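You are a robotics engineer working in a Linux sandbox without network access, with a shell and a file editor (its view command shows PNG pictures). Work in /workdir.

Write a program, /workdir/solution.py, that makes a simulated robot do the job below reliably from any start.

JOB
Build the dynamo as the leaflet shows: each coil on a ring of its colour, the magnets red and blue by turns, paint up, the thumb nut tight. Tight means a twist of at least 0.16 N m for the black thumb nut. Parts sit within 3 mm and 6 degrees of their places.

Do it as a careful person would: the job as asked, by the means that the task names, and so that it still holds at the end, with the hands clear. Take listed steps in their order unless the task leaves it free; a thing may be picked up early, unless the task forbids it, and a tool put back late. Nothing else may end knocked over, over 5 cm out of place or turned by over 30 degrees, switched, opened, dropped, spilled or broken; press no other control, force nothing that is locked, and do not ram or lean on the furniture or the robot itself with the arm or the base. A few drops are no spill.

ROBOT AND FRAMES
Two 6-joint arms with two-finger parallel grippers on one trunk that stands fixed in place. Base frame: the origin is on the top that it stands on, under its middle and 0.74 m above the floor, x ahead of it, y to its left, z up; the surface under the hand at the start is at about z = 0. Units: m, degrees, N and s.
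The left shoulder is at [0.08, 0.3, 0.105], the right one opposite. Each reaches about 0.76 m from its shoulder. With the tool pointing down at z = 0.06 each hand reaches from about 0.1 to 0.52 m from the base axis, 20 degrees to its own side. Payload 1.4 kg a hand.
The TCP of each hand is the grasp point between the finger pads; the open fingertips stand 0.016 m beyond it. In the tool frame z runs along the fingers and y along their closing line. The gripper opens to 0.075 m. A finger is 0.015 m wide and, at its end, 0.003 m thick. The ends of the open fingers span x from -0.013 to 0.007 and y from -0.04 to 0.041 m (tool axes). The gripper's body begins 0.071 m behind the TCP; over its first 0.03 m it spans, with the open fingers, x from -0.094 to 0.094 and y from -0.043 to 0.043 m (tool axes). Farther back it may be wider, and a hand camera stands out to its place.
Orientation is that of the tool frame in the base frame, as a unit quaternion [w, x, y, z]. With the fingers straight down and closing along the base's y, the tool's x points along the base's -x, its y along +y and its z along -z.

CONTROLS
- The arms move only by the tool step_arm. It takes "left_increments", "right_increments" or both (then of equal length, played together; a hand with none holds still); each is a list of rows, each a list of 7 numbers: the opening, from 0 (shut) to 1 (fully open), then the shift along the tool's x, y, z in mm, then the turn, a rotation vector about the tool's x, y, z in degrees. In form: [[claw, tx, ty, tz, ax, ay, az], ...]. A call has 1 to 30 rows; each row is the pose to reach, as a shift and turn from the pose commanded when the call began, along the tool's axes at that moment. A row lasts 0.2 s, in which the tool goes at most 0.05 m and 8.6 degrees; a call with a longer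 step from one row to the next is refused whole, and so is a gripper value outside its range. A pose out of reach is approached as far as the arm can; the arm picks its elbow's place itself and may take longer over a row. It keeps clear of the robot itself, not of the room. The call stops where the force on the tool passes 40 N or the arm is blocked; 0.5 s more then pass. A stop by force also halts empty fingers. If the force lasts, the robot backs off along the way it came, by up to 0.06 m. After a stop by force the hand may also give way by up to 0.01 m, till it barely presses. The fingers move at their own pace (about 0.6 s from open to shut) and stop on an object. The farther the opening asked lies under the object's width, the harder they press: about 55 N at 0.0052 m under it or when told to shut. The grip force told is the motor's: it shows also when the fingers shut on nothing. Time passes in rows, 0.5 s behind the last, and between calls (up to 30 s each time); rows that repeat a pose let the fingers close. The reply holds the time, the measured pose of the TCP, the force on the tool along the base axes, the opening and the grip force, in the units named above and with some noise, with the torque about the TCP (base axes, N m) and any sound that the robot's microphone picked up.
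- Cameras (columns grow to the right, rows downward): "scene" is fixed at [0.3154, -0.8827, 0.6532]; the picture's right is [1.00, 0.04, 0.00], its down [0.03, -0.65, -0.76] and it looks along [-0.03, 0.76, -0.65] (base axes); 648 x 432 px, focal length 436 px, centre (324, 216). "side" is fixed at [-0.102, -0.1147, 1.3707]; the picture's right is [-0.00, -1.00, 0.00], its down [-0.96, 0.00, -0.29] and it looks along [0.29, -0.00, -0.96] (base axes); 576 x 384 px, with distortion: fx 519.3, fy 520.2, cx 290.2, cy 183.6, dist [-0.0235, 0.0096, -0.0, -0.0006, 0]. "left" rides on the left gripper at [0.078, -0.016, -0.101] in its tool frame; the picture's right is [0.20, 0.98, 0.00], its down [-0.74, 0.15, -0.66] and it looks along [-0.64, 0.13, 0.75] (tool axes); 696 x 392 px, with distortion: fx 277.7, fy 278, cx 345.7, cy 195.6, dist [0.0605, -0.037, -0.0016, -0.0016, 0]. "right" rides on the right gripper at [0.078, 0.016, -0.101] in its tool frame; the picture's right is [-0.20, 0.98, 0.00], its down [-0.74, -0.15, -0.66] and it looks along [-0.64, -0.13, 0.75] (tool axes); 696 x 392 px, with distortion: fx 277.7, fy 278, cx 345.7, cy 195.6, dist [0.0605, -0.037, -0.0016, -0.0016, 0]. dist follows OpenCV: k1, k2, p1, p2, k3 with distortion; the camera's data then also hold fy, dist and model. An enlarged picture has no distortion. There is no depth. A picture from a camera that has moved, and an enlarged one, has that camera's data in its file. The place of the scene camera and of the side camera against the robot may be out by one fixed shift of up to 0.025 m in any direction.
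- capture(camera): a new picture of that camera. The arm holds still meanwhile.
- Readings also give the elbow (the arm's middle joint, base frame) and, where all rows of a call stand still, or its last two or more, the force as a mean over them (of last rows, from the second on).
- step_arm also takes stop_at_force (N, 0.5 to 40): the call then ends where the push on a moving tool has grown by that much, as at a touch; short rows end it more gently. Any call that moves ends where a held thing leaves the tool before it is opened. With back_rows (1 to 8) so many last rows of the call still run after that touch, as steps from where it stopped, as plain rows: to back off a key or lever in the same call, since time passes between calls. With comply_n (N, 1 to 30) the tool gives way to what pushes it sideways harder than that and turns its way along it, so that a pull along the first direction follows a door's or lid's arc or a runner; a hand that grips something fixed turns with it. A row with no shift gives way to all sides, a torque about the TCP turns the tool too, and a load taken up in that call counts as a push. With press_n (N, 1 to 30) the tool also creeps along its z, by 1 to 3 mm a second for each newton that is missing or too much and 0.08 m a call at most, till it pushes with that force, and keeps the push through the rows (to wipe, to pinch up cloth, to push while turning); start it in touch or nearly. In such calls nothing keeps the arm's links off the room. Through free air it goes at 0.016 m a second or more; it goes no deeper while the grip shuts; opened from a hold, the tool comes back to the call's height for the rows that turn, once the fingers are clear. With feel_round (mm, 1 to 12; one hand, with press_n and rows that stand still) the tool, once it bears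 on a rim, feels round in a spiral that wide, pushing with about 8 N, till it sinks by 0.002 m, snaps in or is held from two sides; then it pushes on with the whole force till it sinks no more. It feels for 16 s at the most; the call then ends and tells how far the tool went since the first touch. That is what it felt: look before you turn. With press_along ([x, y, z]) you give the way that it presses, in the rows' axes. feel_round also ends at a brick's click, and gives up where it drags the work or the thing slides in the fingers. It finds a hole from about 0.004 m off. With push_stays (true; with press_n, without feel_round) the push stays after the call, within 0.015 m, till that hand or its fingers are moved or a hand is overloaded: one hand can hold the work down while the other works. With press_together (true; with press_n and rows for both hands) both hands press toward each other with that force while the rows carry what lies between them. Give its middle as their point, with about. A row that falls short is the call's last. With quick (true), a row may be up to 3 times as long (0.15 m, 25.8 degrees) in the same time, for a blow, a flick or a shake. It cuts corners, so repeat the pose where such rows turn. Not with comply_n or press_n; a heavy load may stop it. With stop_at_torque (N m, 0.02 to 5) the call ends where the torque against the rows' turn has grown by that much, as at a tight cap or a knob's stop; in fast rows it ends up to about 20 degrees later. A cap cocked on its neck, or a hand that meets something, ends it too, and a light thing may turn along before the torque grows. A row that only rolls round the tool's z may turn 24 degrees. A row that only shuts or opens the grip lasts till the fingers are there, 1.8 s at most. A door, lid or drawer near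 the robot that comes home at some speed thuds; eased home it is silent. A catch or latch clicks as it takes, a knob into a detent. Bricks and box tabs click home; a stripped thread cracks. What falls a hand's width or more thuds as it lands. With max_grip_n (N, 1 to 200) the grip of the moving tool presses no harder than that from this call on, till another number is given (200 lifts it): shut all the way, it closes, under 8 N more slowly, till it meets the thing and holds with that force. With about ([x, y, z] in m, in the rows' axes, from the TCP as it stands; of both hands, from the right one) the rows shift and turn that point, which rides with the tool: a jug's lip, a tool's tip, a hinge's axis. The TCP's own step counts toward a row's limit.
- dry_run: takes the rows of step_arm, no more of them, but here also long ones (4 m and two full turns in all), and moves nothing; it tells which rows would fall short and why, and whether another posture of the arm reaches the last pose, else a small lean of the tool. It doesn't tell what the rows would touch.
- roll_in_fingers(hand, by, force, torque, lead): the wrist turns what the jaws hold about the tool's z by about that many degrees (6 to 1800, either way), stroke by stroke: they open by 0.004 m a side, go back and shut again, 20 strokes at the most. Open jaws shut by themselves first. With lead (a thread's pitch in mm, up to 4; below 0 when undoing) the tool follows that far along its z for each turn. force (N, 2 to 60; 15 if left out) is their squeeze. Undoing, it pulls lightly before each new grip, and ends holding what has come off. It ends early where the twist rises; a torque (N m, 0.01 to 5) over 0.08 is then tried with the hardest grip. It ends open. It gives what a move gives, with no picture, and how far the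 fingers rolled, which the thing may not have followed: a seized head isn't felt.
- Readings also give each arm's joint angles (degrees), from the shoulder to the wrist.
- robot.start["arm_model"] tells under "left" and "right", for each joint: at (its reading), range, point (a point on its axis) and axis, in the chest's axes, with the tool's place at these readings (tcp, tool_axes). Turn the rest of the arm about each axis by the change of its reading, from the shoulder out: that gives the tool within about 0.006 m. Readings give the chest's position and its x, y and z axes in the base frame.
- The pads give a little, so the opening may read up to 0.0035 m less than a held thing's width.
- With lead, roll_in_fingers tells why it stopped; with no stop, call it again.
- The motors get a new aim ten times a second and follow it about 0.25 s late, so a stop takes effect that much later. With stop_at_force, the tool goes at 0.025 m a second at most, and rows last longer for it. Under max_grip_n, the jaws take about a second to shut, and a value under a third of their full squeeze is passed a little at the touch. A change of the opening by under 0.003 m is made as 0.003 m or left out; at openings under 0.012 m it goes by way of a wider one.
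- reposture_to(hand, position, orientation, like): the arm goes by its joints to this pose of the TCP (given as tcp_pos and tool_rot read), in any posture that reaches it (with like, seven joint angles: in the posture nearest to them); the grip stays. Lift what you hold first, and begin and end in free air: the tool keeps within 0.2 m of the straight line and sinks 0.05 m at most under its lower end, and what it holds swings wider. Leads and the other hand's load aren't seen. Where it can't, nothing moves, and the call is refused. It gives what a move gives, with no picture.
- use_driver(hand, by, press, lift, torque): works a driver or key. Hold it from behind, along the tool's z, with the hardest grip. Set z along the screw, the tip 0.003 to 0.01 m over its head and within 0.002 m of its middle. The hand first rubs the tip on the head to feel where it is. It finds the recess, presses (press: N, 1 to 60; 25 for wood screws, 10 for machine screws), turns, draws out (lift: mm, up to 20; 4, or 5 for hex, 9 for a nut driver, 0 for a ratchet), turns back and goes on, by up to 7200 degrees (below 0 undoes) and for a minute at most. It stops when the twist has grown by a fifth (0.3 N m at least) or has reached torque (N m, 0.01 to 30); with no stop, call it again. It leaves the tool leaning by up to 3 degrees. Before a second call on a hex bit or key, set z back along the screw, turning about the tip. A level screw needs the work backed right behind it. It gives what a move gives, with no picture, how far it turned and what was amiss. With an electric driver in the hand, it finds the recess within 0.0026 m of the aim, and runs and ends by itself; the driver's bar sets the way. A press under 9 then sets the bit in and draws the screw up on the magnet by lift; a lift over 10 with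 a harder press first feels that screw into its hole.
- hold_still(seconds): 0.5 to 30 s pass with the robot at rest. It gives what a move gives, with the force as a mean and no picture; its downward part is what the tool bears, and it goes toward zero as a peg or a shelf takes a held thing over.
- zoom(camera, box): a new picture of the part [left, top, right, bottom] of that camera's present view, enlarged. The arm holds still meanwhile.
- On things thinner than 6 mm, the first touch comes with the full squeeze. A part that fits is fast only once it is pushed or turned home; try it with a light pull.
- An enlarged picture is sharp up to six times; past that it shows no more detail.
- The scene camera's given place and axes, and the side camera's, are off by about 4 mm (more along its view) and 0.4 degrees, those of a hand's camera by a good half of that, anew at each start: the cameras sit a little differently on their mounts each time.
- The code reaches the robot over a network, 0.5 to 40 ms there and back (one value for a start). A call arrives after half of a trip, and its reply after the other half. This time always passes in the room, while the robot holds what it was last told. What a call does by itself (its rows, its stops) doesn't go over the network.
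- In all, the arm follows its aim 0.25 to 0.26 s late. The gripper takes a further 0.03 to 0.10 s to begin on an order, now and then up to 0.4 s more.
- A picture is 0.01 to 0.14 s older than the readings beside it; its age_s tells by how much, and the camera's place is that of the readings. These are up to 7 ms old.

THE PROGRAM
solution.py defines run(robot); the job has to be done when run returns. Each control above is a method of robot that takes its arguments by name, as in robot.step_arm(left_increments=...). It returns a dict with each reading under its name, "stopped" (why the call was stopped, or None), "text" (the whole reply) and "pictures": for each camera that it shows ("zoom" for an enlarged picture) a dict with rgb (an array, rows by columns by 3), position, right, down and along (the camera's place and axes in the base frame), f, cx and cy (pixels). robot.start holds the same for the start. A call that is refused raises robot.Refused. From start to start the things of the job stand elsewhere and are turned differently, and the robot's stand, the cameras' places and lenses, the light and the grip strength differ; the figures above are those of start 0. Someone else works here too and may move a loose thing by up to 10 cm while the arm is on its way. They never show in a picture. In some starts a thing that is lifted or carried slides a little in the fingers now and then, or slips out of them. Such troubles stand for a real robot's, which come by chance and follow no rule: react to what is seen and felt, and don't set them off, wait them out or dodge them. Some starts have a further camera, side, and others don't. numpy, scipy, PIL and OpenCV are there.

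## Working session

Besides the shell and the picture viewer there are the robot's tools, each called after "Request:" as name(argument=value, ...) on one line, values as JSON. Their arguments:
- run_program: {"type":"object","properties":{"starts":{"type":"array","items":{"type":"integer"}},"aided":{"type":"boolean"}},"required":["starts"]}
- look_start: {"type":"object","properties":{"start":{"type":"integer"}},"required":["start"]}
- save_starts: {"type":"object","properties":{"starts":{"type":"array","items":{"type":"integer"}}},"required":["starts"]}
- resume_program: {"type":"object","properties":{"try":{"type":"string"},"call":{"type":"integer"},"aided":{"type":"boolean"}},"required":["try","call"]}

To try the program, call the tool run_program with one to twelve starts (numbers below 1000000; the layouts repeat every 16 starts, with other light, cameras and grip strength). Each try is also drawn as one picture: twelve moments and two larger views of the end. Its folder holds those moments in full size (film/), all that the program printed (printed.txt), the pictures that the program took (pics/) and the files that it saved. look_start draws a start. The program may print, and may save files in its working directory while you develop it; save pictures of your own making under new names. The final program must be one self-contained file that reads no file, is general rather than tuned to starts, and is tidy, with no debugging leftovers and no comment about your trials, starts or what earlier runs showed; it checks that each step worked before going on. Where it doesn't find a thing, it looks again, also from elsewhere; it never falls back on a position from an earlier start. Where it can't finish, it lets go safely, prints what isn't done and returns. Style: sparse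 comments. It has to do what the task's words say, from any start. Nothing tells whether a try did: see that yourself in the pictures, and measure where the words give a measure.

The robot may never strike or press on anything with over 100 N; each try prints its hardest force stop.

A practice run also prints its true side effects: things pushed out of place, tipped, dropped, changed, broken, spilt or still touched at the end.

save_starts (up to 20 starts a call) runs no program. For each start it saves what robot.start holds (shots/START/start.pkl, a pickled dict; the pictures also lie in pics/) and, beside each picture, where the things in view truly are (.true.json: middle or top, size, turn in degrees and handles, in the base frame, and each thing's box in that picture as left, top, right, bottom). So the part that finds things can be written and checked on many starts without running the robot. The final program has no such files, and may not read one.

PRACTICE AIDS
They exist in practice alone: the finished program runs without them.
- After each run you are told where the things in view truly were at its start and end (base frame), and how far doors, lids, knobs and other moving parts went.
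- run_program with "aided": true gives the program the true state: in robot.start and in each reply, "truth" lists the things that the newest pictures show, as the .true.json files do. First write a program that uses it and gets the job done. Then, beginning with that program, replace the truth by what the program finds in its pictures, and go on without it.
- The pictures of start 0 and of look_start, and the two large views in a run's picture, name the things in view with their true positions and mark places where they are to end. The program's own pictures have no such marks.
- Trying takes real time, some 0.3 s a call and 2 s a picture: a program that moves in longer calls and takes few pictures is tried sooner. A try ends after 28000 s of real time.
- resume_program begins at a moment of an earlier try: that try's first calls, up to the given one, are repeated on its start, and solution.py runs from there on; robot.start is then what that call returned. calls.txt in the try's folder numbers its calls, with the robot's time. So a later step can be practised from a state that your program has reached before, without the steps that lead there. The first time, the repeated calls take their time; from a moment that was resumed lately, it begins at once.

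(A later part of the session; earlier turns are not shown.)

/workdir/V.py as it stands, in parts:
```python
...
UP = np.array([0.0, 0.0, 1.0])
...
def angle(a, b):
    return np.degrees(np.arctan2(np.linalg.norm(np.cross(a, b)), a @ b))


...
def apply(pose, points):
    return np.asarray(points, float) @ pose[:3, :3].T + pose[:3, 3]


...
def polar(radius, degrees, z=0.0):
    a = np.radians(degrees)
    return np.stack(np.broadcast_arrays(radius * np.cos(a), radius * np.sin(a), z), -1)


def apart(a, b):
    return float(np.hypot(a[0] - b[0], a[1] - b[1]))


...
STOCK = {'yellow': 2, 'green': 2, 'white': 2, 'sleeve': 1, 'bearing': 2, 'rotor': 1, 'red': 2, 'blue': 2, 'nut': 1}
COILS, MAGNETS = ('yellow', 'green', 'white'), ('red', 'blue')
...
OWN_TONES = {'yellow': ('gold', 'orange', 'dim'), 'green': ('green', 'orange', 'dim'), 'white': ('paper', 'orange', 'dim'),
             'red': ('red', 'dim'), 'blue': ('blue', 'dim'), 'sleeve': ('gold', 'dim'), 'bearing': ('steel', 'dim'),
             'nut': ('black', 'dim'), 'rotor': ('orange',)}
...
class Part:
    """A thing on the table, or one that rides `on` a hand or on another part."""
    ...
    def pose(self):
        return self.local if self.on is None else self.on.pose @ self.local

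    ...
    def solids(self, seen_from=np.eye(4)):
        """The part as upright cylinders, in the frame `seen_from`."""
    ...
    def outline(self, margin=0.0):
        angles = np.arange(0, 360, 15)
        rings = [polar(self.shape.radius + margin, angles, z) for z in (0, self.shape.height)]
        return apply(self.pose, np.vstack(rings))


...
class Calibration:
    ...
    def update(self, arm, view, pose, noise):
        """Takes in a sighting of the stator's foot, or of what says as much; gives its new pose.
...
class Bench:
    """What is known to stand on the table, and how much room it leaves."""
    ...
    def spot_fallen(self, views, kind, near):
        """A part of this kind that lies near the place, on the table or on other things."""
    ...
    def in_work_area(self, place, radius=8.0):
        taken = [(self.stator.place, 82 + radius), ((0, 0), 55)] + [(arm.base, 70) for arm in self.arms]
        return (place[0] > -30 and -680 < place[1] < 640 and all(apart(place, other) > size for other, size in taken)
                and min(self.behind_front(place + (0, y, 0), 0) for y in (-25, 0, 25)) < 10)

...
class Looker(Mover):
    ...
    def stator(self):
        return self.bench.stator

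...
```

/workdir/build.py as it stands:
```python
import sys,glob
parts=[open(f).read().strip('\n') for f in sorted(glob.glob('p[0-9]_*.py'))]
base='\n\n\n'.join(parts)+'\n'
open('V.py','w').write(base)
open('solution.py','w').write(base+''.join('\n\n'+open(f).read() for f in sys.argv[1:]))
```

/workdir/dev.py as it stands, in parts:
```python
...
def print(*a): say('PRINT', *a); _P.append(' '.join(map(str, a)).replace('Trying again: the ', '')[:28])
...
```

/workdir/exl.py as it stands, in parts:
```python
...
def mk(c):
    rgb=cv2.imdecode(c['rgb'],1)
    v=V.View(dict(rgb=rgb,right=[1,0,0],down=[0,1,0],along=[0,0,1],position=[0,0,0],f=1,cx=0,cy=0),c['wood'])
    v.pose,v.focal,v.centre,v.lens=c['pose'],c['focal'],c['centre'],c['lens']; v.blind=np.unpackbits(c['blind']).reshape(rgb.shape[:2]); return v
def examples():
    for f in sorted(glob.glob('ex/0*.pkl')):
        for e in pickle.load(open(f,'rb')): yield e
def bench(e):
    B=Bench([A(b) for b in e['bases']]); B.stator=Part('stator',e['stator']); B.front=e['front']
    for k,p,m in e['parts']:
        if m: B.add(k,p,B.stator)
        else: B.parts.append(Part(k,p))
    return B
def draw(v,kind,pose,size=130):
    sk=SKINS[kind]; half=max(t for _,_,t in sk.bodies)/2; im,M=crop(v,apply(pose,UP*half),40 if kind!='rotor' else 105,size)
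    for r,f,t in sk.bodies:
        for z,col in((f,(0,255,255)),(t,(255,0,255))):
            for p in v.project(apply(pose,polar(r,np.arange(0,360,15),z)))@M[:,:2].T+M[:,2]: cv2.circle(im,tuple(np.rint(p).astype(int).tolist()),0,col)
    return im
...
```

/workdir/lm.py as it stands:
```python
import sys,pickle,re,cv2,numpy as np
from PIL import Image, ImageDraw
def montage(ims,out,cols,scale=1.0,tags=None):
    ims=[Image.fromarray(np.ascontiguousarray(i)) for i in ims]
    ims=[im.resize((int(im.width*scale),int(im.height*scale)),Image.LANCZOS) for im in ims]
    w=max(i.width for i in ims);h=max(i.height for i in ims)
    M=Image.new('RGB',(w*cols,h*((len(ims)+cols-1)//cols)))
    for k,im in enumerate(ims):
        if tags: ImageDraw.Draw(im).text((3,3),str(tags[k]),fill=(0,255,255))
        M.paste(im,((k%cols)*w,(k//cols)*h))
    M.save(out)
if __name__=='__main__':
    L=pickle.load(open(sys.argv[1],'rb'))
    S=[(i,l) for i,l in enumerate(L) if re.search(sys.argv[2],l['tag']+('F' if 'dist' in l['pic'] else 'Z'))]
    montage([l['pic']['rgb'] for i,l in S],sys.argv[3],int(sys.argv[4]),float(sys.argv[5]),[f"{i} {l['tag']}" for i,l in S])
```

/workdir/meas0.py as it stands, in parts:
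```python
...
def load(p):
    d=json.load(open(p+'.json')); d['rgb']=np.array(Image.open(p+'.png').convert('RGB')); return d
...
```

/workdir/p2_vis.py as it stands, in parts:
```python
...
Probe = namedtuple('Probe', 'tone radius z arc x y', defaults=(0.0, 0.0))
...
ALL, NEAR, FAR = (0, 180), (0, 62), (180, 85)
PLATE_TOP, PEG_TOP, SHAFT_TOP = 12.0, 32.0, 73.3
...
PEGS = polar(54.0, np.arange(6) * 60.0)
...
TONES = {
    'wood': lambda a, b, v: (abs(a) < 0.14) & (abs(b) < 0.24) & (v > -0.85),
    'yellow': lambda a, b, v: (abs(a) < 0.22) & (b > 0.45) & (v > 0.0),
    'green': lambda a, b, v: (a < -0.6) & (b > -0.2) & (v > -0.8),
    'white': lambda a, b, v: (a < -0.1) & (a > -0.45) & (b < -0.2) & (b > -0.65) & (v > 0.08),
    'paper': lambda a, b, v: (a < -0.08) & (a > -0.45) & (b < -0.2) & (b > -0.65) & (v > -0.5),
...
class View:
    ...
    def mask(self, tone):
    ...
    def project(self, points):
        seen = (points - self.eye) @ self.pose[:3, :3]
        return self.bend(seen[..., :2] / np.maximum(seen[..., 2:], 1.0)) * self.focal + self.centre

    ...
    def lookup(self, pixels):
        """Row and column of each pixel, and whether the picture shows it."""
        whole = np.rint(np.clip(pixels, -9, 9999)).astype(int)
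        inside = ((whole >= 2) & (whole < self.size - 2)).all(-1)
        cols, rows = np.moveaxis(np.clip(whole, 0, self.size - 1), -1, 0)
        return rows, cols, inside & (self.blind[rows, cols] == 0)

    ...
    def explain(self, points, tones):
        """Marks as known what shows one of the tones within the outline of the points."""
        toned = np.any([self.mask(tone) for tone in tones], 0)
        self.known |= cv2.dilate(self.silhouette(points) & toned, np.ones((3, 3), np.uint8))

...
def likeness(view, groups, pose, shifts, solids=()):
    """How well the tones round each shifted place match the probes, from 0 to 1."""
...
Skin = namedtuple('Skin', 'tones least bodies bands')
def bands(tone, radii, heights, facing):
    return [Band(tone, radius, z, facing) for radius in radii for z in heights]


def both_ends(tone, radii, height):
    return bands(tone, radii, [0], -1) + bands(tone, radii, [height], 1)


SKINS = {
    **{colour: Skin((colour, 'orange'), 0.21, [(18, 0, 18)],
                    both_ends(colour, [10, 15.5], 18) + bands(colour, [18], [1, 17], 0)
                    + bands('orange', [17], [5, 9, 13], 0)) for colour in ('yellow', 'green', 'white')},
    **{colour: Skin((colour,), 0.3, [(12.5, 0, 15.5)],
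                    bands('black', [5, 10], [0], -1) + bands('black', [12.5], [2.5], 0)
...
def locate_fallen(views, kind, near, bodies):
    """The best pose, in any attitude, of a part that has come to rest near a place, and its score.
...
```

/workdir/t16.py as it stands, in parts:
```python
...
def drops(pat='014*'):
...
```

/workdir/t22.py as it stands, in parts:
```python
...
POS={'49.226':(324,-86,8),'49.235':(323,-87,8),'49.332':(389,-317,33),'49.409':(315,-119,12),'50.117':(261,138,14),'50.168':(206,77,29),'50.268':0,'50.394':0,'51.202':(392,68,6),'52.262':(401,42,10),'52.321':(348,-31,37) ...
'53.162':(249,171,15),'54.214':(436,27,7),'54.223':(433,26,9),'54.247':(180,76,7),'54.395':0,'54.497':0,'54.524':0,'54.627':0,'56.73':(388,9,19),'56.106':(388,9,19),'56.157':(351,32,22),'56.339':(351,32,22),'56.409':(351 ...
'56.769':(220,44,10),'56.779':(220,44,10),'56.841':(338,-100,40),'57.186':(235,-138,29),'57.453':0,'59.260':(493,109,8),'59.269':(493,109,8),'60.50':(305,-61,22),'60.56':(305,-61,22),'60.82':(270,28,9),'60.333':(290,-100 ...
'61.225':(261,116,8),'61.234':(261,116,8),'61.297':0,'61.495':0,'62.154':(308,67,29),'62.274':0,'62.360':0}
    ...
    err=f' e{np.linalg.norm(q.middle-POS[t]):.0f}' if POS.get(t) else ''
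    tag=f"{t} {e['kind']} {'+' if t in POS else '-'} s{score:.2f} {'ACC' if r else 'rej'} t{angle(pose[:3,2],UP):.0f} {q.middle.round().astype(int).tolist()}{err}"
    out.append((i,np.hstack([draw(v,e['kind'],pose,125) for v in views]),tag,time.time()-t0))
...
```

View /workdir/v/a.png

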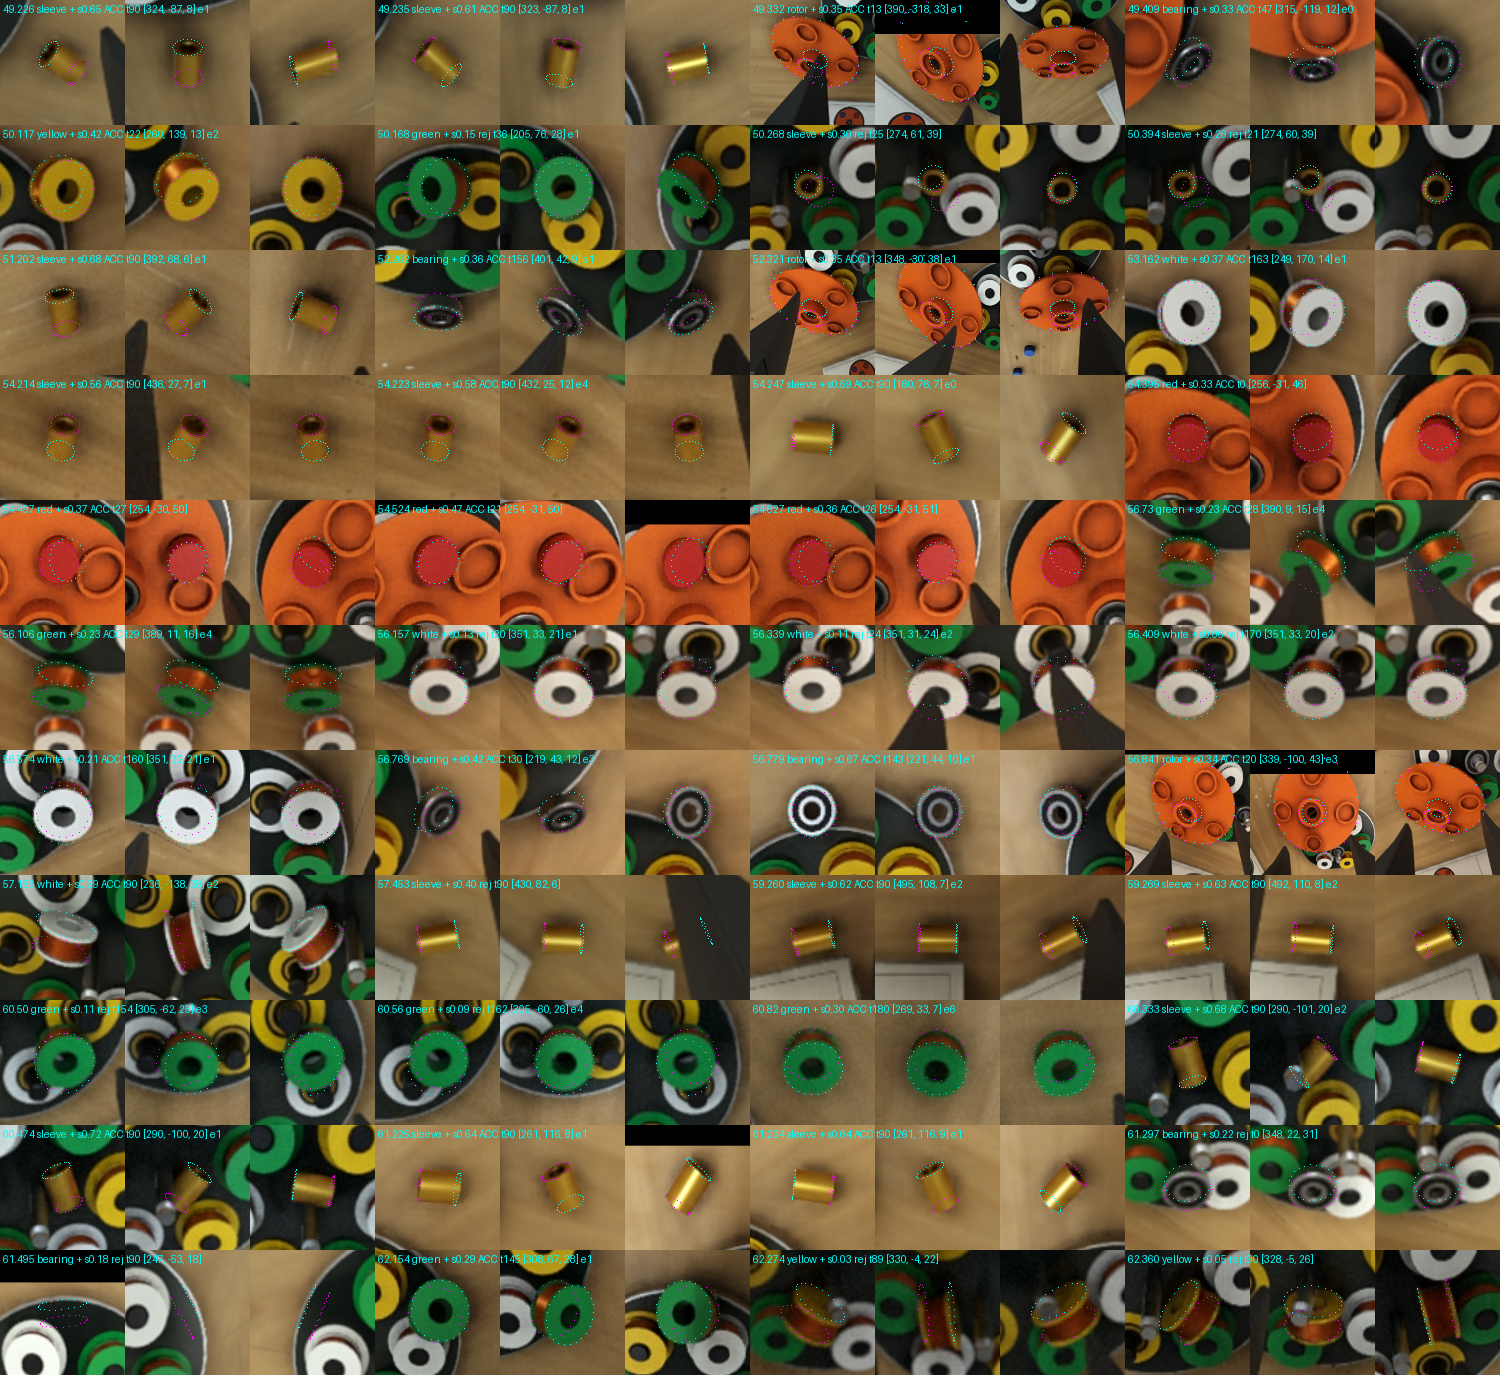

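```bash
cd /workdir && python3 - <<'E'
# convert the 014 drops into the same example format
import pickle,numpy as np,cv2
from t16 import *
import V
out=[]
for d in drops():
    views=[d['mk'](c) for c in d['views'] if not c['zoom']]
    st=[p for k,p in d['parts'] if k=='stator']
    print(d['tag'],d['kind'],None if d['place'] is None else np.round(d['place']),d['tilt'],len(views),len(st),len(d['parts']),list(d.keys()) if not out else '')
    out.append(dict(tag='014_'+d['tag'],kind=d['kind'],near=d['near'],parts=[(k,p,False) for k,p in d['parts'] if k!='stator'],stator=st[0],front=np.full(len(V.MAP_Y),2000.),bases=[np.array([60,-300,105.]),np.array([60,300,105.])],old=None,place=d['place'],
      views=[dict(rgb=cv2.imencode('.png',v.rgb.astype(np.uint8))[1],pose=v.pose,focal=v.focal,centre=v.centre,lens=v.lens,blind=np.packbits(v.blind),wood=v.wood) for v in views]))
pickle.dump(out,open('ex/d014.pk','wb'))
E
python3 exl.py | wc -l
```

```text
0.0 red [ 334. -449.   13.] 90 3 1 15 ['kind', 'near', 'place', 'tilt', 'guess', 'views', 'shift', 'truth', 'parts', 'front', 'tag', 'mk']
0.1 red [ 334. -442.   13.] 151 3 1 15 
0.2 nut [ 315. -541.    8.] 0 3 1 15 
0.3 white [322. 162.   9.] 0 3 1 15 
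0.4 sleeve [442.  71.  12.] 0 3 1 15 
0.5 green [333. 280.   9.] 0 3 1 15 
0.6 bearing [388. 143.   5.] 0 3 1 15 
0.7 blue [ 282. -403.    8.] 0 3 1 15 
0.8 yellow [254.  14.   9.] 0 3 1 15 
0.9 rotor [ 411. -325.   13.] 0 3 1 15 
10.0 nut [ 446. -345.    8.] 0 3 1 14 
10.1 white [159.  77.  17.] 90 3 1 14 
10.2 sleeve [121.  -1.  12.] 180 3 1 14 
10.3 yellow [232.  31.  29.] 34 3 1 14 
10.4 bearing [311.  83.  11.] 30 3 1 14 
10.5 red [254. -20.  20.] 0 3 1 14 
10.6 green [354.  95.   9.] 180 3 1 14 
10.7 rotor [203. -22.  38.] 20 3 1 14 
11.0 blue [ 295. -401.   12.] 90 3 1 14 
11.1 blue [ 302. -405.    8.] 180 3 1 14 
13.0 red [ 226. -109.   13.] 90 3 1 14 
13.1 red [ 224. -118.   12.] 160 3 1 14 
13.2 nut [ 372. -405.    8.] 0 3 1 14 
13.3 yellow [324. 150.   9.] 0 3 1 14 
13.4 sleeve [266. 162.  12.] 0 3 1 14 
13.5 white [373. 208.   9.] 0 3 1 14 
13.6 blue [ 245. -222.    8.] 0 3 1 13 
13.7 white [286. 263.   9.] 0 3 1 13 
13.8 rotor [ 407. -259.   13.] 0 3 1 13 
15.0 red [ 243. -131.   12.] 90 3 1 13 
15.1 red [ 241. -137.    8.] 180 3 1 13 
4.0 red [194.  -7.  13.] 90 3 1 13 
4.1 red [198.  -7.   8.] 180 3 1 13 
4.2 nut [287. -54.   8.] 0 3 1 13 
4.3 yellow [323. 315.  17.] 90 3 1 13 
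4.4 green [321. 150.  30.] 37 3 1 12 
6.0 nut [ 324. -372.    8.] 0 3 1 14 
6.1 yellow [184.  92.  18.] 90 3 1 14 
6.2 sleeve [ 407. -110.    9.] 90 3 1 14 
6.3 green [236.  -8.  78.] 1 3 1 14 
6.4 bearing [281. 341.   5.] 0 3 1 14 
6.5 blue [ 277. -153.    8.] 0 3 1 14 
6.6 white [430. 191.   9.] 0 3 1 14 
6.7 rotor [ 416. -242.   13.] 0 3 1 14 
7.0 blue [ 233. -447.   13.] 90 3 1 15 
7.1 blue [ 225. -455.   16.] 160 3 1 15 
7.2 white [370. 203.   9.] 0 3 1 14 
7.3 yellow [252. 256.   9.] 0 3 1 13 
7.4 bearing [283. 131.   5.] 0 3 1 13 
7.5 red [  75. -147.    8.] 0 3 1 13 
7.6 green [213. 352.   9.] 0 3 1 13 
7.7 rotor [ 341. -274.   13.] 0 3 1 13 
106
```

```bash
cd /workdir && cat > t23.py <<'E'
# numeric regression of spot_fallen: positives (with reference middles) and negatives (kinds that are all accounted for)
import sys,time,os; from exl import *
src=open('t22.py').read(); exec(src[src.index('POS='):src.index('part,n=')])
POS.update({'50.268':(274,60,24),'50.394':(274,60,24),'54.395':(255,-31,48),'54.497':(255,-31,48),'54.524':(255,-31,48),'54.627':(255,-31,48),'57.453':(430,82,8),'61.297':(348,22,33),'61.495':(348,22,33),'62.274':(329,-5,26),'62.360':(329,-5,26)})
part,n,name=int(sys.argv[1]),int(sys.argv[2]),sys.argv[3]; sel=sys.argv[4:]
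lf=V.locate_fallen; last=[None]
def hook(*a): last[0]=lf(*a); return last[0]
V.locate_fallen=hook
if os.environ.get('PATCH'): exec(open(os.environ['PATCH']).read(),V.__dict__)
E=list(examples()); D=pickle.load(open('ex/d014.pk','rb')); jobs=[]; rng=np.random.default_rng(1)
for e in E:
    if e['tag'][4:] in POS: jobs.append((e,e['kind'],POS[e['tag'][4:]]))
for e in D: jobs.append((e,e['kind'],e['place'] if e['tag'][4:].split('.')[0] not in('0','6','7','13') else 'ref'))
for e in E:
    full=[k for k in STOCK if sum(p[0]==k for p in e['parts'])==STOCK[k] and k!='rotor']
    for k in rng.permutation(full)[:2 if apart(e['near'],e['stator'][:2,3])<130 else 1]: jobs.append((e,str(k),None))
    if e['tag'][4:] not in POS and e['old'] is None: jobs.append((e,e['kind'],None))
out=[]
for i,(e,kind,true) in enumerate([j for j in jobs if not sel or j[1] in sel]):
    if i%n!=part: continue
    views=[mk(c) for c in e['views']]; B=bench(e); B.spot_fallen(views,kind,e['near']); pose,score=last[0]; q=Part(kind,pose)
    inside=B.in_work_area(q.middle) or apart(q.middle,B.stator.place)<95
    out.append(dict(i=i,tag=e['tag'][2:],kind=kind,true=true,middle=q.middle,tilt=angle(pose[:3,2],UP),score=score*inside,im=np.hstack([draw(v,kind,pose,125) for v in views])))
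pickle.dump(out,open(f'v/{name}{part}.pk','wb'))
E
cat > t24.py <<'E'
import sys,pickle,numpy as np,os; from lm import montage
def ld(n): return sorted(pickle.load(open(f'v/{n}0.pk','rb'))+pickle.load(open(f'v/{n}1.pk','rb')),key=lambda o:o['i'])
o=ld(sys.argv[1]); ref={x['tag']:x['middle'] for x in ld('base') if x['true'] is not None}; bad=[]
for kinds in (('yellow','green','white'),('red','blue'),('sleeve',),('bearing',),('nut',),('rotor',)):
    P=[];W=[];N=[]
    for x in o:
        if x['kind'] not in kinds: continue
        if x['true'] is None: N.append(x); continue
        t=ref[x['tag']] if isinstance(x['true'],str) else np.array(x['true'])
        (P if np.linalg.norm(x['middle']-t)<(12 if x['kind']=='rotor' else 7) else W).append(x)
    if not P+W+N: continue
    P.sort(key=lambda x:x['score']); N.sort(key=lambda x:-x['score'])
    f=lambda L,n:' '.join(f"{x['tag']}{x['kind'][0]}:{x['score']*100:.0f}" for x in L[:n])
    print(kinds[0],len(P),'pos',f(P,7),'median',round(np.median([x['score'] for x in P]),2)); print('   wrong',f(W,9)); print('   neg',len(N),f(N,7))
    bad+=P[:2]+W+N[:3]
montage([x['im'] for x in bad],'v/a.png',4,1,[f"{x['tag']} {x['kind']} {'-' if x['true'] is None else '+'} s{x['score']:.2f} t{x['tilt']:.0f} {x['middle'].round().astype(int).tolist()}" for x in bad])
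E
cat > t23.sh <<'E'
export OMP_NUM_THREADS=1
python3 t23.py 0 2 $@ & python3 t23.py 1 2 $@; wait; python3 t24.py $1
E
cp V.py /tmp/Vnew.py; (cd bak/8 && python3 ../../build.py && cp V.py ../../V.py && rm V.py solution.py); time bash t23.sh base; cp /tmp/Vnew.py V.py
```

```text
yellow 30 pos 7_56.339w:13 4_7.6g:13 7_56.157w:16 4_6.6w:22 7_56.106g:23 7_56.73g:24 7_56.574w:28 median 0.34
   wrong 7_56.409w:12 7_62.274y:10 7_62.360y:15
   neg 83 7_56.254w:20 7_56.484w:19 7_60.446g:19 7_56.491w:18 7_49.332y:18 7_56.502w:18 7_56.438w:18
red 17 pos 4_7.1b:0 7_54.395r:9 7_54.497r:9 7_54.627r:10 7_54.524r:12 4_0.7b:37 4_6.5b:53 median 0.59
   wrong 4_11.0b:70 4_11.1b:0 4_4.0r:75 4_4.1r:2
   neg 48 7_56.484b:5 7_51.202r:0 7_49.226b:0 7_50.310r:0 7_50.342r:0 7_52.321b:0 7_53.655b:0
sleeve 17 pos 4_10.2s:29 7_57.453s:40 7_54.214s:56 7_54.223s:58 7_49.235s:60 7_54.247s:60 7_59.260s:62 median 0.64
   wrong 7_50.268s:34 7_50.394s:24
   neg 27 7_56.82s:65 7_56.106s:61 7_56.568s:52 7_60.110s:47 7_57.420s:38 7_61.608s:35 7_61.694s:29
bearing 8 pos 7_52.262b:32 7_49.409b:34 4_6.4b:38 7_56.769b:43 4_10.4b:50 4_0.6b:56 7_56.779b:66 median 0.46
   wrong 7_61.297b:23 7_61.495b:17
   neg 28 7_56.491b:24 7_56.262b:23 7_56.574b:23 7_50.168b:21 7_56.184b:20 7_62.154b:19 7_50.117b:18
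nut 4 pos 4_4.2n:66 4_0.2n:67 4_6.0n:67 4_13.2n:77 median 0.67
   wrong 4_10.0n:68
   neg 25 7_56.409n:67 7_62.360n:55 7_60.474n:52 7_61.297n:49 7_54.223n:49 7_61.495n:49 7_54.395n:48
rotor 7 pos 7_52.321r:34 4_7.7r:35 7_49.332r:35 7_56.841r:36 4_0.9r:41 4_6.7r:43 4_13.8r:50 median 0.36
   wrong 4_10.7r:22
   neg 2 7_61.608r:9 7_61.694r:6
real	4m42.348s
user	8m47.834s
sys	0m7.258s
```

```bash
cd /workdir && cp /tmp/Vnew.py V.py && time bash t23.sh new1
```

```text
yellow 32 pos 7_62.274y:3 7_62.360y:5 7_56.409w:6 7_60.56g:9 7_56.339w:11 7_60.50g:11 7_56.157w:13 median 0.29
   wrong 4_7.6g:12
   neg 83 7_49.332y:18 7_52.330g:17 7_56.841w:16 7_52.321g:16 7_57.186g:16 7_56.262w:14 7_56.491w:13
red 17 pos 4_7.1b:0 7_54.395r:33 7_54.627r:36 7_54.497r:37 7_54.524r:47 4_0.7b:51 4_6.5b:53 median 0.58
   wrong 4_11.0b:70 4_11.1b:0 4_4.0r:75 4_4.1r:50
   neg 48 7_56.484b:5 7_51.202r:0 7_60.474r:0 7_60.453b:0 7_49.226b:0 7_50.310r:0 7_50.342r:0
sleeve 16 pos 4_10.2s:29 7_57.453s:40 7_54.214s:56 7_54.223s:58 7_54.247s:59 7_49.235s:61 7_59.260s:62 median 0.64
   wrong 7_50.268s:30 7_50.394s:26 4_0.4s:47
   neg 27 7_57.420s:38 7_61.694s:28 7_61.608s:26 7_56.82s:15 7_56.106s:13 7_57.367s:6 7_50.316s:4
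bearing 9 pos 7_61.297b:22 7_49.409b:33 7_52.262b:36 4_6.4b:41 7_56.769b:42 4_10.4b:47 4_0.6b:50 median 0.42
   wrong 7_61.495b:18
   neg 28 7_50.168b:22 7_56.184b:20 7_61.234b:19 7_61.387b:18 7_61.426b:18 7_56.574b:18 7_62.154b:17
nut 4 pos 4_4.2n:66 4_0.2n:67 4_6.0n:67 4_13.2n:77 median 0.67
   wrong 4_10.0n:68
   neg 25 7_56.409n:57 7_54.223n:53 7_61.297n:52 7_60.474n:50 7_62.360n:50 7_61.495n:49 7_53.162n:48
rotor 8 pos 4_10.7r:27 4_7.7r:32 7_56.841r:34 7_49.332r:35 7_52.321r:35 4_0.9r:39 4_6.7r:40 median 0.35
   wrong 
   neg 2 7_61.608r:13 7_61.694r:12
real	5m35.137s
user	10m45.087s
sys	0m7.654s
```

View /workdir/v/a.png

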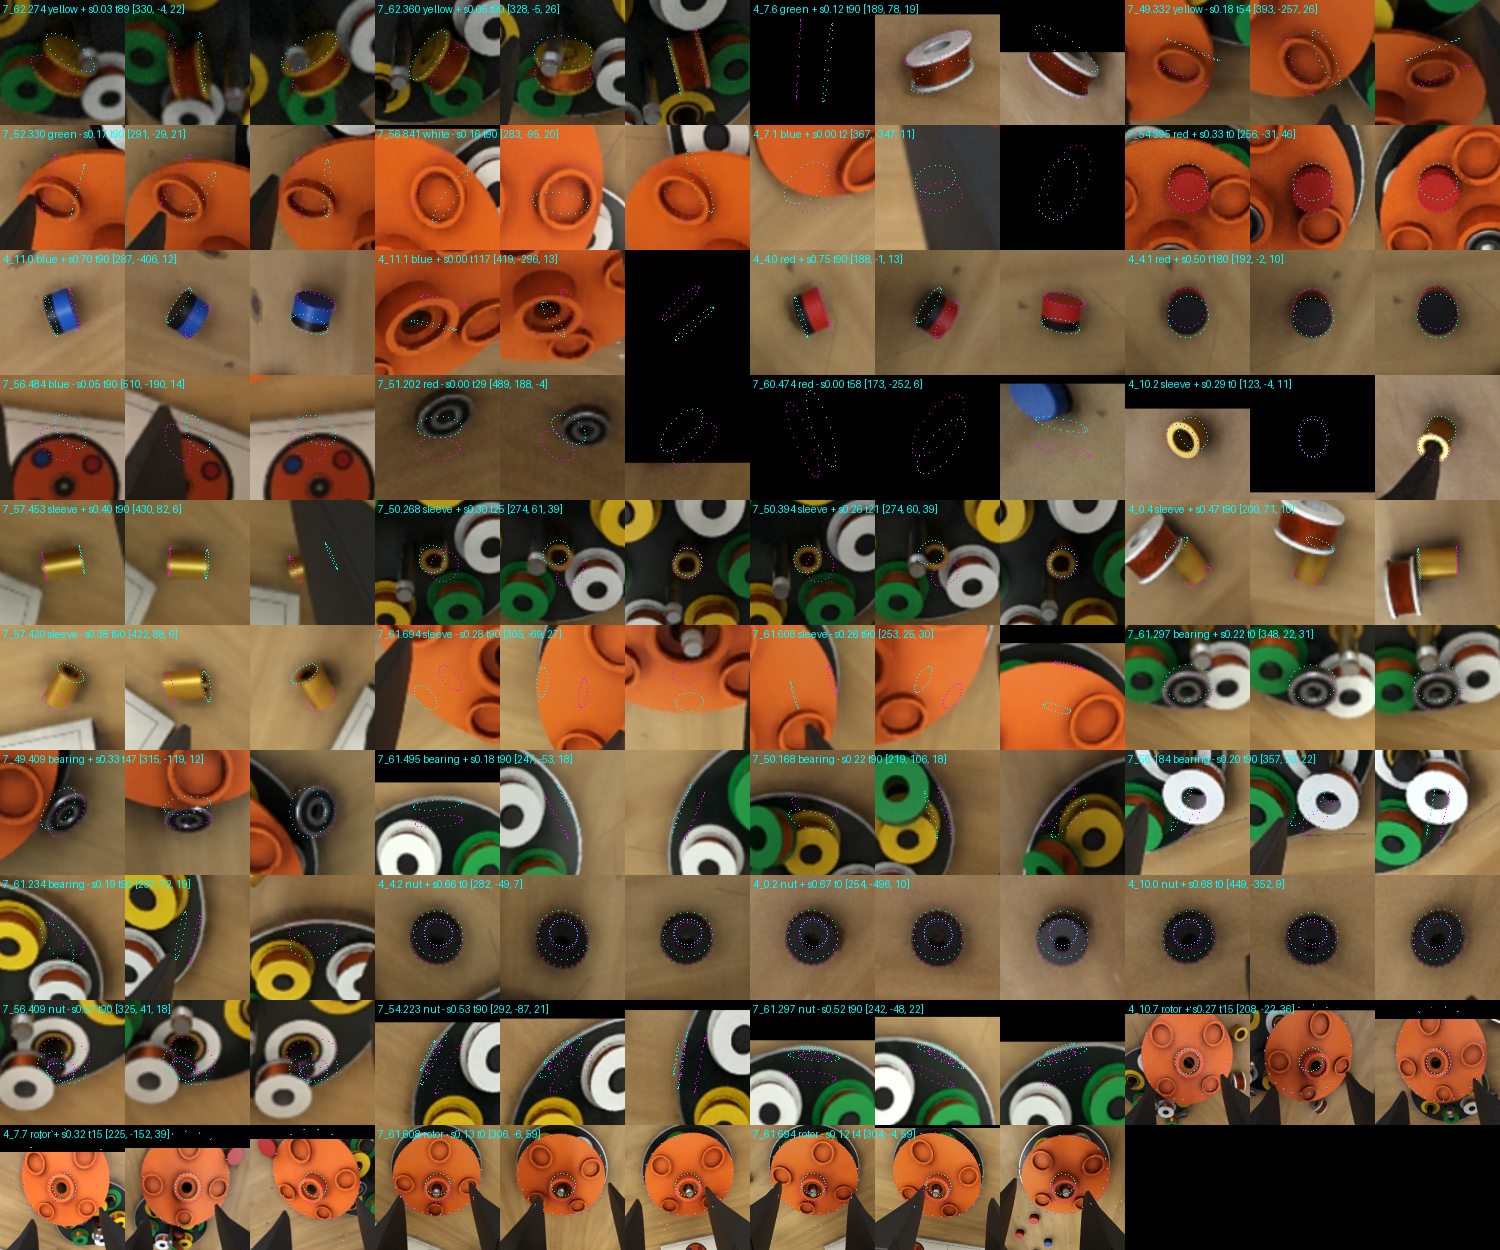

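```bash
cd /workdir && cat > t25.py <<'E'
from exl import *
src=open('t22.py').read(); exec(src[src.index('POS='):src.index('part,n=')])
E=[e for e in examples() if e['kind'] in COILS and e['tag'][4:] in POS]+[e for e in pickle.load(open('ex/d014.pk','rb')) if e['kind'] in COILS][:8]
lf=V.locate_fallen; last=[None]
def hook(*a): last[0]=lf(*a); return last[0]
V.locate_fallen=hook
for e in E:
    views=[mk(c) for c in e['views']]; B=bench(e); B.spot_fallen(views,e['kind'],e['near']); pose,score=last[0]
    mid=apply(pose,UP*9); ax=pose[:3,2]; k=e['kind']; loose={'yellow':'gold','white':'paper','green':'green'}[k]
    res={}
    for v in views:
        s=v.eye-mid; s/=np.linalg.norm(s); eo=s@ax; a=ax*np.sign(eo); n=s-ax*eo; n/=np.linalg.norm(n); c=np.cross(a,n)
        def hit(tone,r,z,ang):
            ring=polar(r,ang); p=mid+ring[:,:1]*n+ring[:,1:2]*c+(z-9)*a; rows,cols,sh=v.lookup(v.project(p)); return (v.mask(tone)[rows,cols]&sh).sum(),sh.sum()
        for name,args in [(f'end{t[0]}{r}',(t,r,18,np.arange(0,360,45))) for t in(k,loose) for r in(10,15.5)]+[(f'fl{t[0]}{z}',(t,18,z,np.linspace(-55,55,5))) for t in(k,loose) for z in(1,17)]+[(f'o{z}',('orange',17,z,np.linspace(-55,55,5))) for z in(3,5,7,9,11,13)]:
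            res.setdefault(name,[]).append(hit(*args))
    print(e['tag'],k,f'{score:.2f}',' '.join(f'{n}:{10*sum(h for h,_ in r)/max(sum(t for _,t in r),1):.0f}' for n,r in res.items()))
E
OMP_NUM_THREADS=1 python3 t25.py
```

```text
017_50.117 yellow 0.42 endy10:10 endy15.5:10 endg10:10 endg15.5:10 fly1:5 fly17:8 flg1:9 flg17:9 o3:2 o5:5 o7:5 o9:5 o11:3 o13:2
017_50.168 green 0.15 endg10:10 endg15.5:10 flg1:3 flg17:9 o3:3 o5:5 o7:5 o9:5 o11:5 o13:3
017_53.162 white 0.37 endw10:10 endw15.5:10 endp10:10 endp15.5:10 flw1:1 flw17:5 flp1:5 flp17:7 o3:0 o5:2 o7:2 o9:3 o11:3 o13:3
017_56.73 green 0.23 endg10:10 endg15.5:10 flg1:2 flg17:5 o3:0 o5:8 o7:8 o9:9 o11:9 o13:8
017_56.106 green 0.23 endg10:8 endg15.5:10 flg1:0 flg17:6 o3:1 o5:8 o7:8 o9:9 o11:9 o13:9
017_56.157 white 0.13 endw10:8 endw15.5:5 endp10:10 endp15.5:7 flw1:0 flw17:0 flp1:1 flp17:0 o3:2 o5:4 o7:5 o9:6 o11:7 o13:7
017_56.339 white 0.11 endw10:10 endw15.5:7 endp10:10 endp15.5:7 flw1:0 flw17:3 flp1:0 flp17:4 o3:4 o5:4 o7:4 o9:5 o11:5 o13:4
017_56.409 white 0.06 endw10:4 endw15.5:2 endp10:10 endp15.5:10 flw1:0 flw17:0 flp1:1 flp17:2 o3:1 o5:5 o7:5 o9:6 o11:5 o13:5
017_56.574 white 0.21 endw10:10 endw15.5:9 endp10:10 endp15.5:10 flw1:0 flw17:2 flp1:1 flp17:4 o3:2 o5:3 o7:3 o9:3 o11:3 o13:3
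017_57.186 white 0.29 endw10:0 endw15.5:2 endp10:10 endp15.5:10 flw1:5 flw17:8 flp1:7 flp17:9 o3:2 o5:7 o7:8 o9:9 o11:9 o13:8
017_60.50 green 0.11 endg10:10 endg15.5:9 flg1:2 flg17:6 o3:1 o5:1 o7:1 o9:1 o11:1 o13:1
017_60.56 green 0.09 endg10:10 endg15.5:8 flg1:3 flg17:9 o3:0 o5:0 o7:0 o9:0 o11:0 o13:0
017_60.82 green 0.30 endg10:10 endg15.5:10 flg1:0 flg17:6 o3:0 o5:1 o7:2 o9:5 o11:3 o13:3
017_62.154 green 0.29 endg10:10 endg15.5:10 flg1:3 flg17:10 o3:0 o5:2 o7:3 o9:3 o11:2 o13:1
017_62.274 yellow 0.03 endy10:0 endy15.5:0 endg10:8 endg15.5:8 fly1:0 fly17:1 flg1:9 flg17:8 o3:6 o5:7 o7:7 o9:7 o11:7 o13:6
017_62.360 yellow 0.05 endy10:0 endy15.5:0 endg10:8 endg15.5:8 fly1:0 fly17:0 flg1:9 flg17:9 o3:9 o5:9 o7:9 o9:7 o11:7 o13:6
014_0.3 white 0.49 endw10:4 endw15.5:5 endp10:10 endp15.5:9 flw1:7 flw17:7 flp1:10 flp17:10 o3:1 o5:9 o7:10 o9:10 o11:10 o13:10
014_0.5 green 0.33 endg10:2 endg15.5:3 flg1:8 flg17:8 o3:3 o5:8 o7:9 o9:9 o11:9 o13:7
014_0.8 yellow 0.35 endy10:2 endy15.5:2 endg10:9 endg15.5:8 fly1:5 fly17:6 flg1:10 flg17:10 o3:8 o5:10 o7:10 o9:10 o11:10 o13:9
014_10.1 white 0.48 endw10:3 endw15.5:4 endp10:10 endp15.5:10 flw1:8 flw17:8 flp1:9 flp17:10 o3:2 o5:9 o7:9 o9:9 o11:10 o13:9
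014_10.3 yellow 0.19 endy10:10 endy15.5:10 endg10:10 endg15.5:10 fly1:1 fly17:2 flg1:9 flg17:7 o3:2 o5:4 o7:5 o9:5 o11:5 o13:4
014_10.6 green 0.33 endg10:10 endg15.5:10 flg1:1 flg17:10 o3:1 o5:3 o7:2 o9:2 o11:1 o13:0
014_13.3 yellow 0.49 endy10:2 endy15.5:4 endg10:8 endg15.5:9 fly1:7 fly17:7 flg1:10 flg17:9 o3:7 o5:10 o7:10 o9:10 o11:10 o13:10
014_13.5 white 0.30 endw10:10 endw15.5:10 endp10:10 endp15.5:10 flw1:0 flw17:8 flp1:4 flp17:10 o3:1 o5:4 o7:3 o9:2 o11:1 o13:0
```

```bash
cd /workdir && cat > /tmp/pa.py <<'E'
TONES['moss']=lambda a,b,v:(a<-0.55)&(b>-0.3)&(v>-1.5)
TONES['copper']=lambda a,b,v:(a>0.25)&(b>-0.1)
SH={'yellow':'gold','white':'paper','green':'moss'}
for c,t in SH.items():
    SKINS[c]=Skin((t,'copper'),0.21,[(18,0,18)],both_ends(t,[10,15.5],18)+bands(t,[18],[1,17],0)+bands('copper',[17],[6,9,12],0))
    OWN_TONES[c]=(t,'copper','dim')
for c in MAGNETS: SKINS[c]=SKINS[c]._replace(tones=(c,'black'))
OWN_TONES['rotor']=('copper',)
import os
RING=os.environ.get('RING')
def spot_fallen(self, views, kind, near):
    if RING:
        votes=sum(np.array([[likeness(view, [[Probe(colour, 20.5, PLATE_TOP, ALL, x, y)]], self.stator.pose, np.zeros((1, 3)))[0] for colour in COILS] for x, y, _ in PEGS]) for view in views)
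        cols=(votes+np.roll(votes,3,0)).argmax(1)
    for view in views:
        for part in self.parts: view.explain(part.outline(4), OWN_TONES[part.kind])
        if RING:
            for peg,c in zip(PEGS,cols): view.explain(apply(self.stator.pose, polar(25, np.arange(0, 360, 15), PLATE_TOP) + peg), (SH[COILS[c]],'gold')[:int(RING)])
    bodies = np.array([part.solids()[0] for part in self.parts + [self.stator]])
    locate_fallen(views, kind, near * (1, 1, 0), bodies)
Bench.spot_fallen=spot_fallen
E
time PATCH=/tmp/pa.py bash t23.sh n2 yellow green white red blue; cp v/a.png v/b.png;  time RING=1 PATCH=/tmp/pa.py bash t23.sh n3 yellow green white
```

```text
yellow 33 pos 4_7.6g:21 7_56.339w:25 7_62.360y:31 7_62.274y:33 4_6.6w:34 7_60.82g:34 7_56.157w:35 median 0.43
   wrong 
   neg 83 7_56.157y:41 7_56.409y:39 7_56.313y:37 7_56.262w:33 7_56.491w:32 7_56.339y:27 7_56.262y:27
red 15 pos 7_54.395r:26 7_54.627r:29 7_54.497r:32 7_54.524r:42 4_6.5b:52 4_0.1r:56 4_7.5r:59 median 0.65
   wrong 4_0.7b:44 4_11.0b:70 4_11.1b:51 4_4.0r:72 4_4.1r:50 4_7.1b:41
   neg 48 7_56.82r:43 7_56.779b:42 7_56.769b:41 7_56.769r:41 7_56.484b:39 7_54.214b:38 7_62.360b:36
yellow 33 pos 7_56.339w:19 4_7.6g:20 7_56.574w:29 7_50.168g:29 7_62.360y:30 7_56.157w:32 7_56.409w:33 median 0.43
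   wrong 
   neg 83 7_56.262w:26 7_56.491w:24 7_61.608w:24 7_57.186g:24 7_49.332y:18 7_52.330g:17 7_56.841w:17
real	3m19.087s
user	6m21.404s
sys	0m4.940s

real	1m59.271s
user	3m45.206s
sys	0m2.847s
```

```bash
cd /workdir && python3 -c "
import cv2,numpy as np
a,b=cv2.imread('v/b.png'),cv2.imread('v/a.png'); cv2.imwrite('v/c.png',np.vstack([a,b]))"
```

```text
(no output)
```

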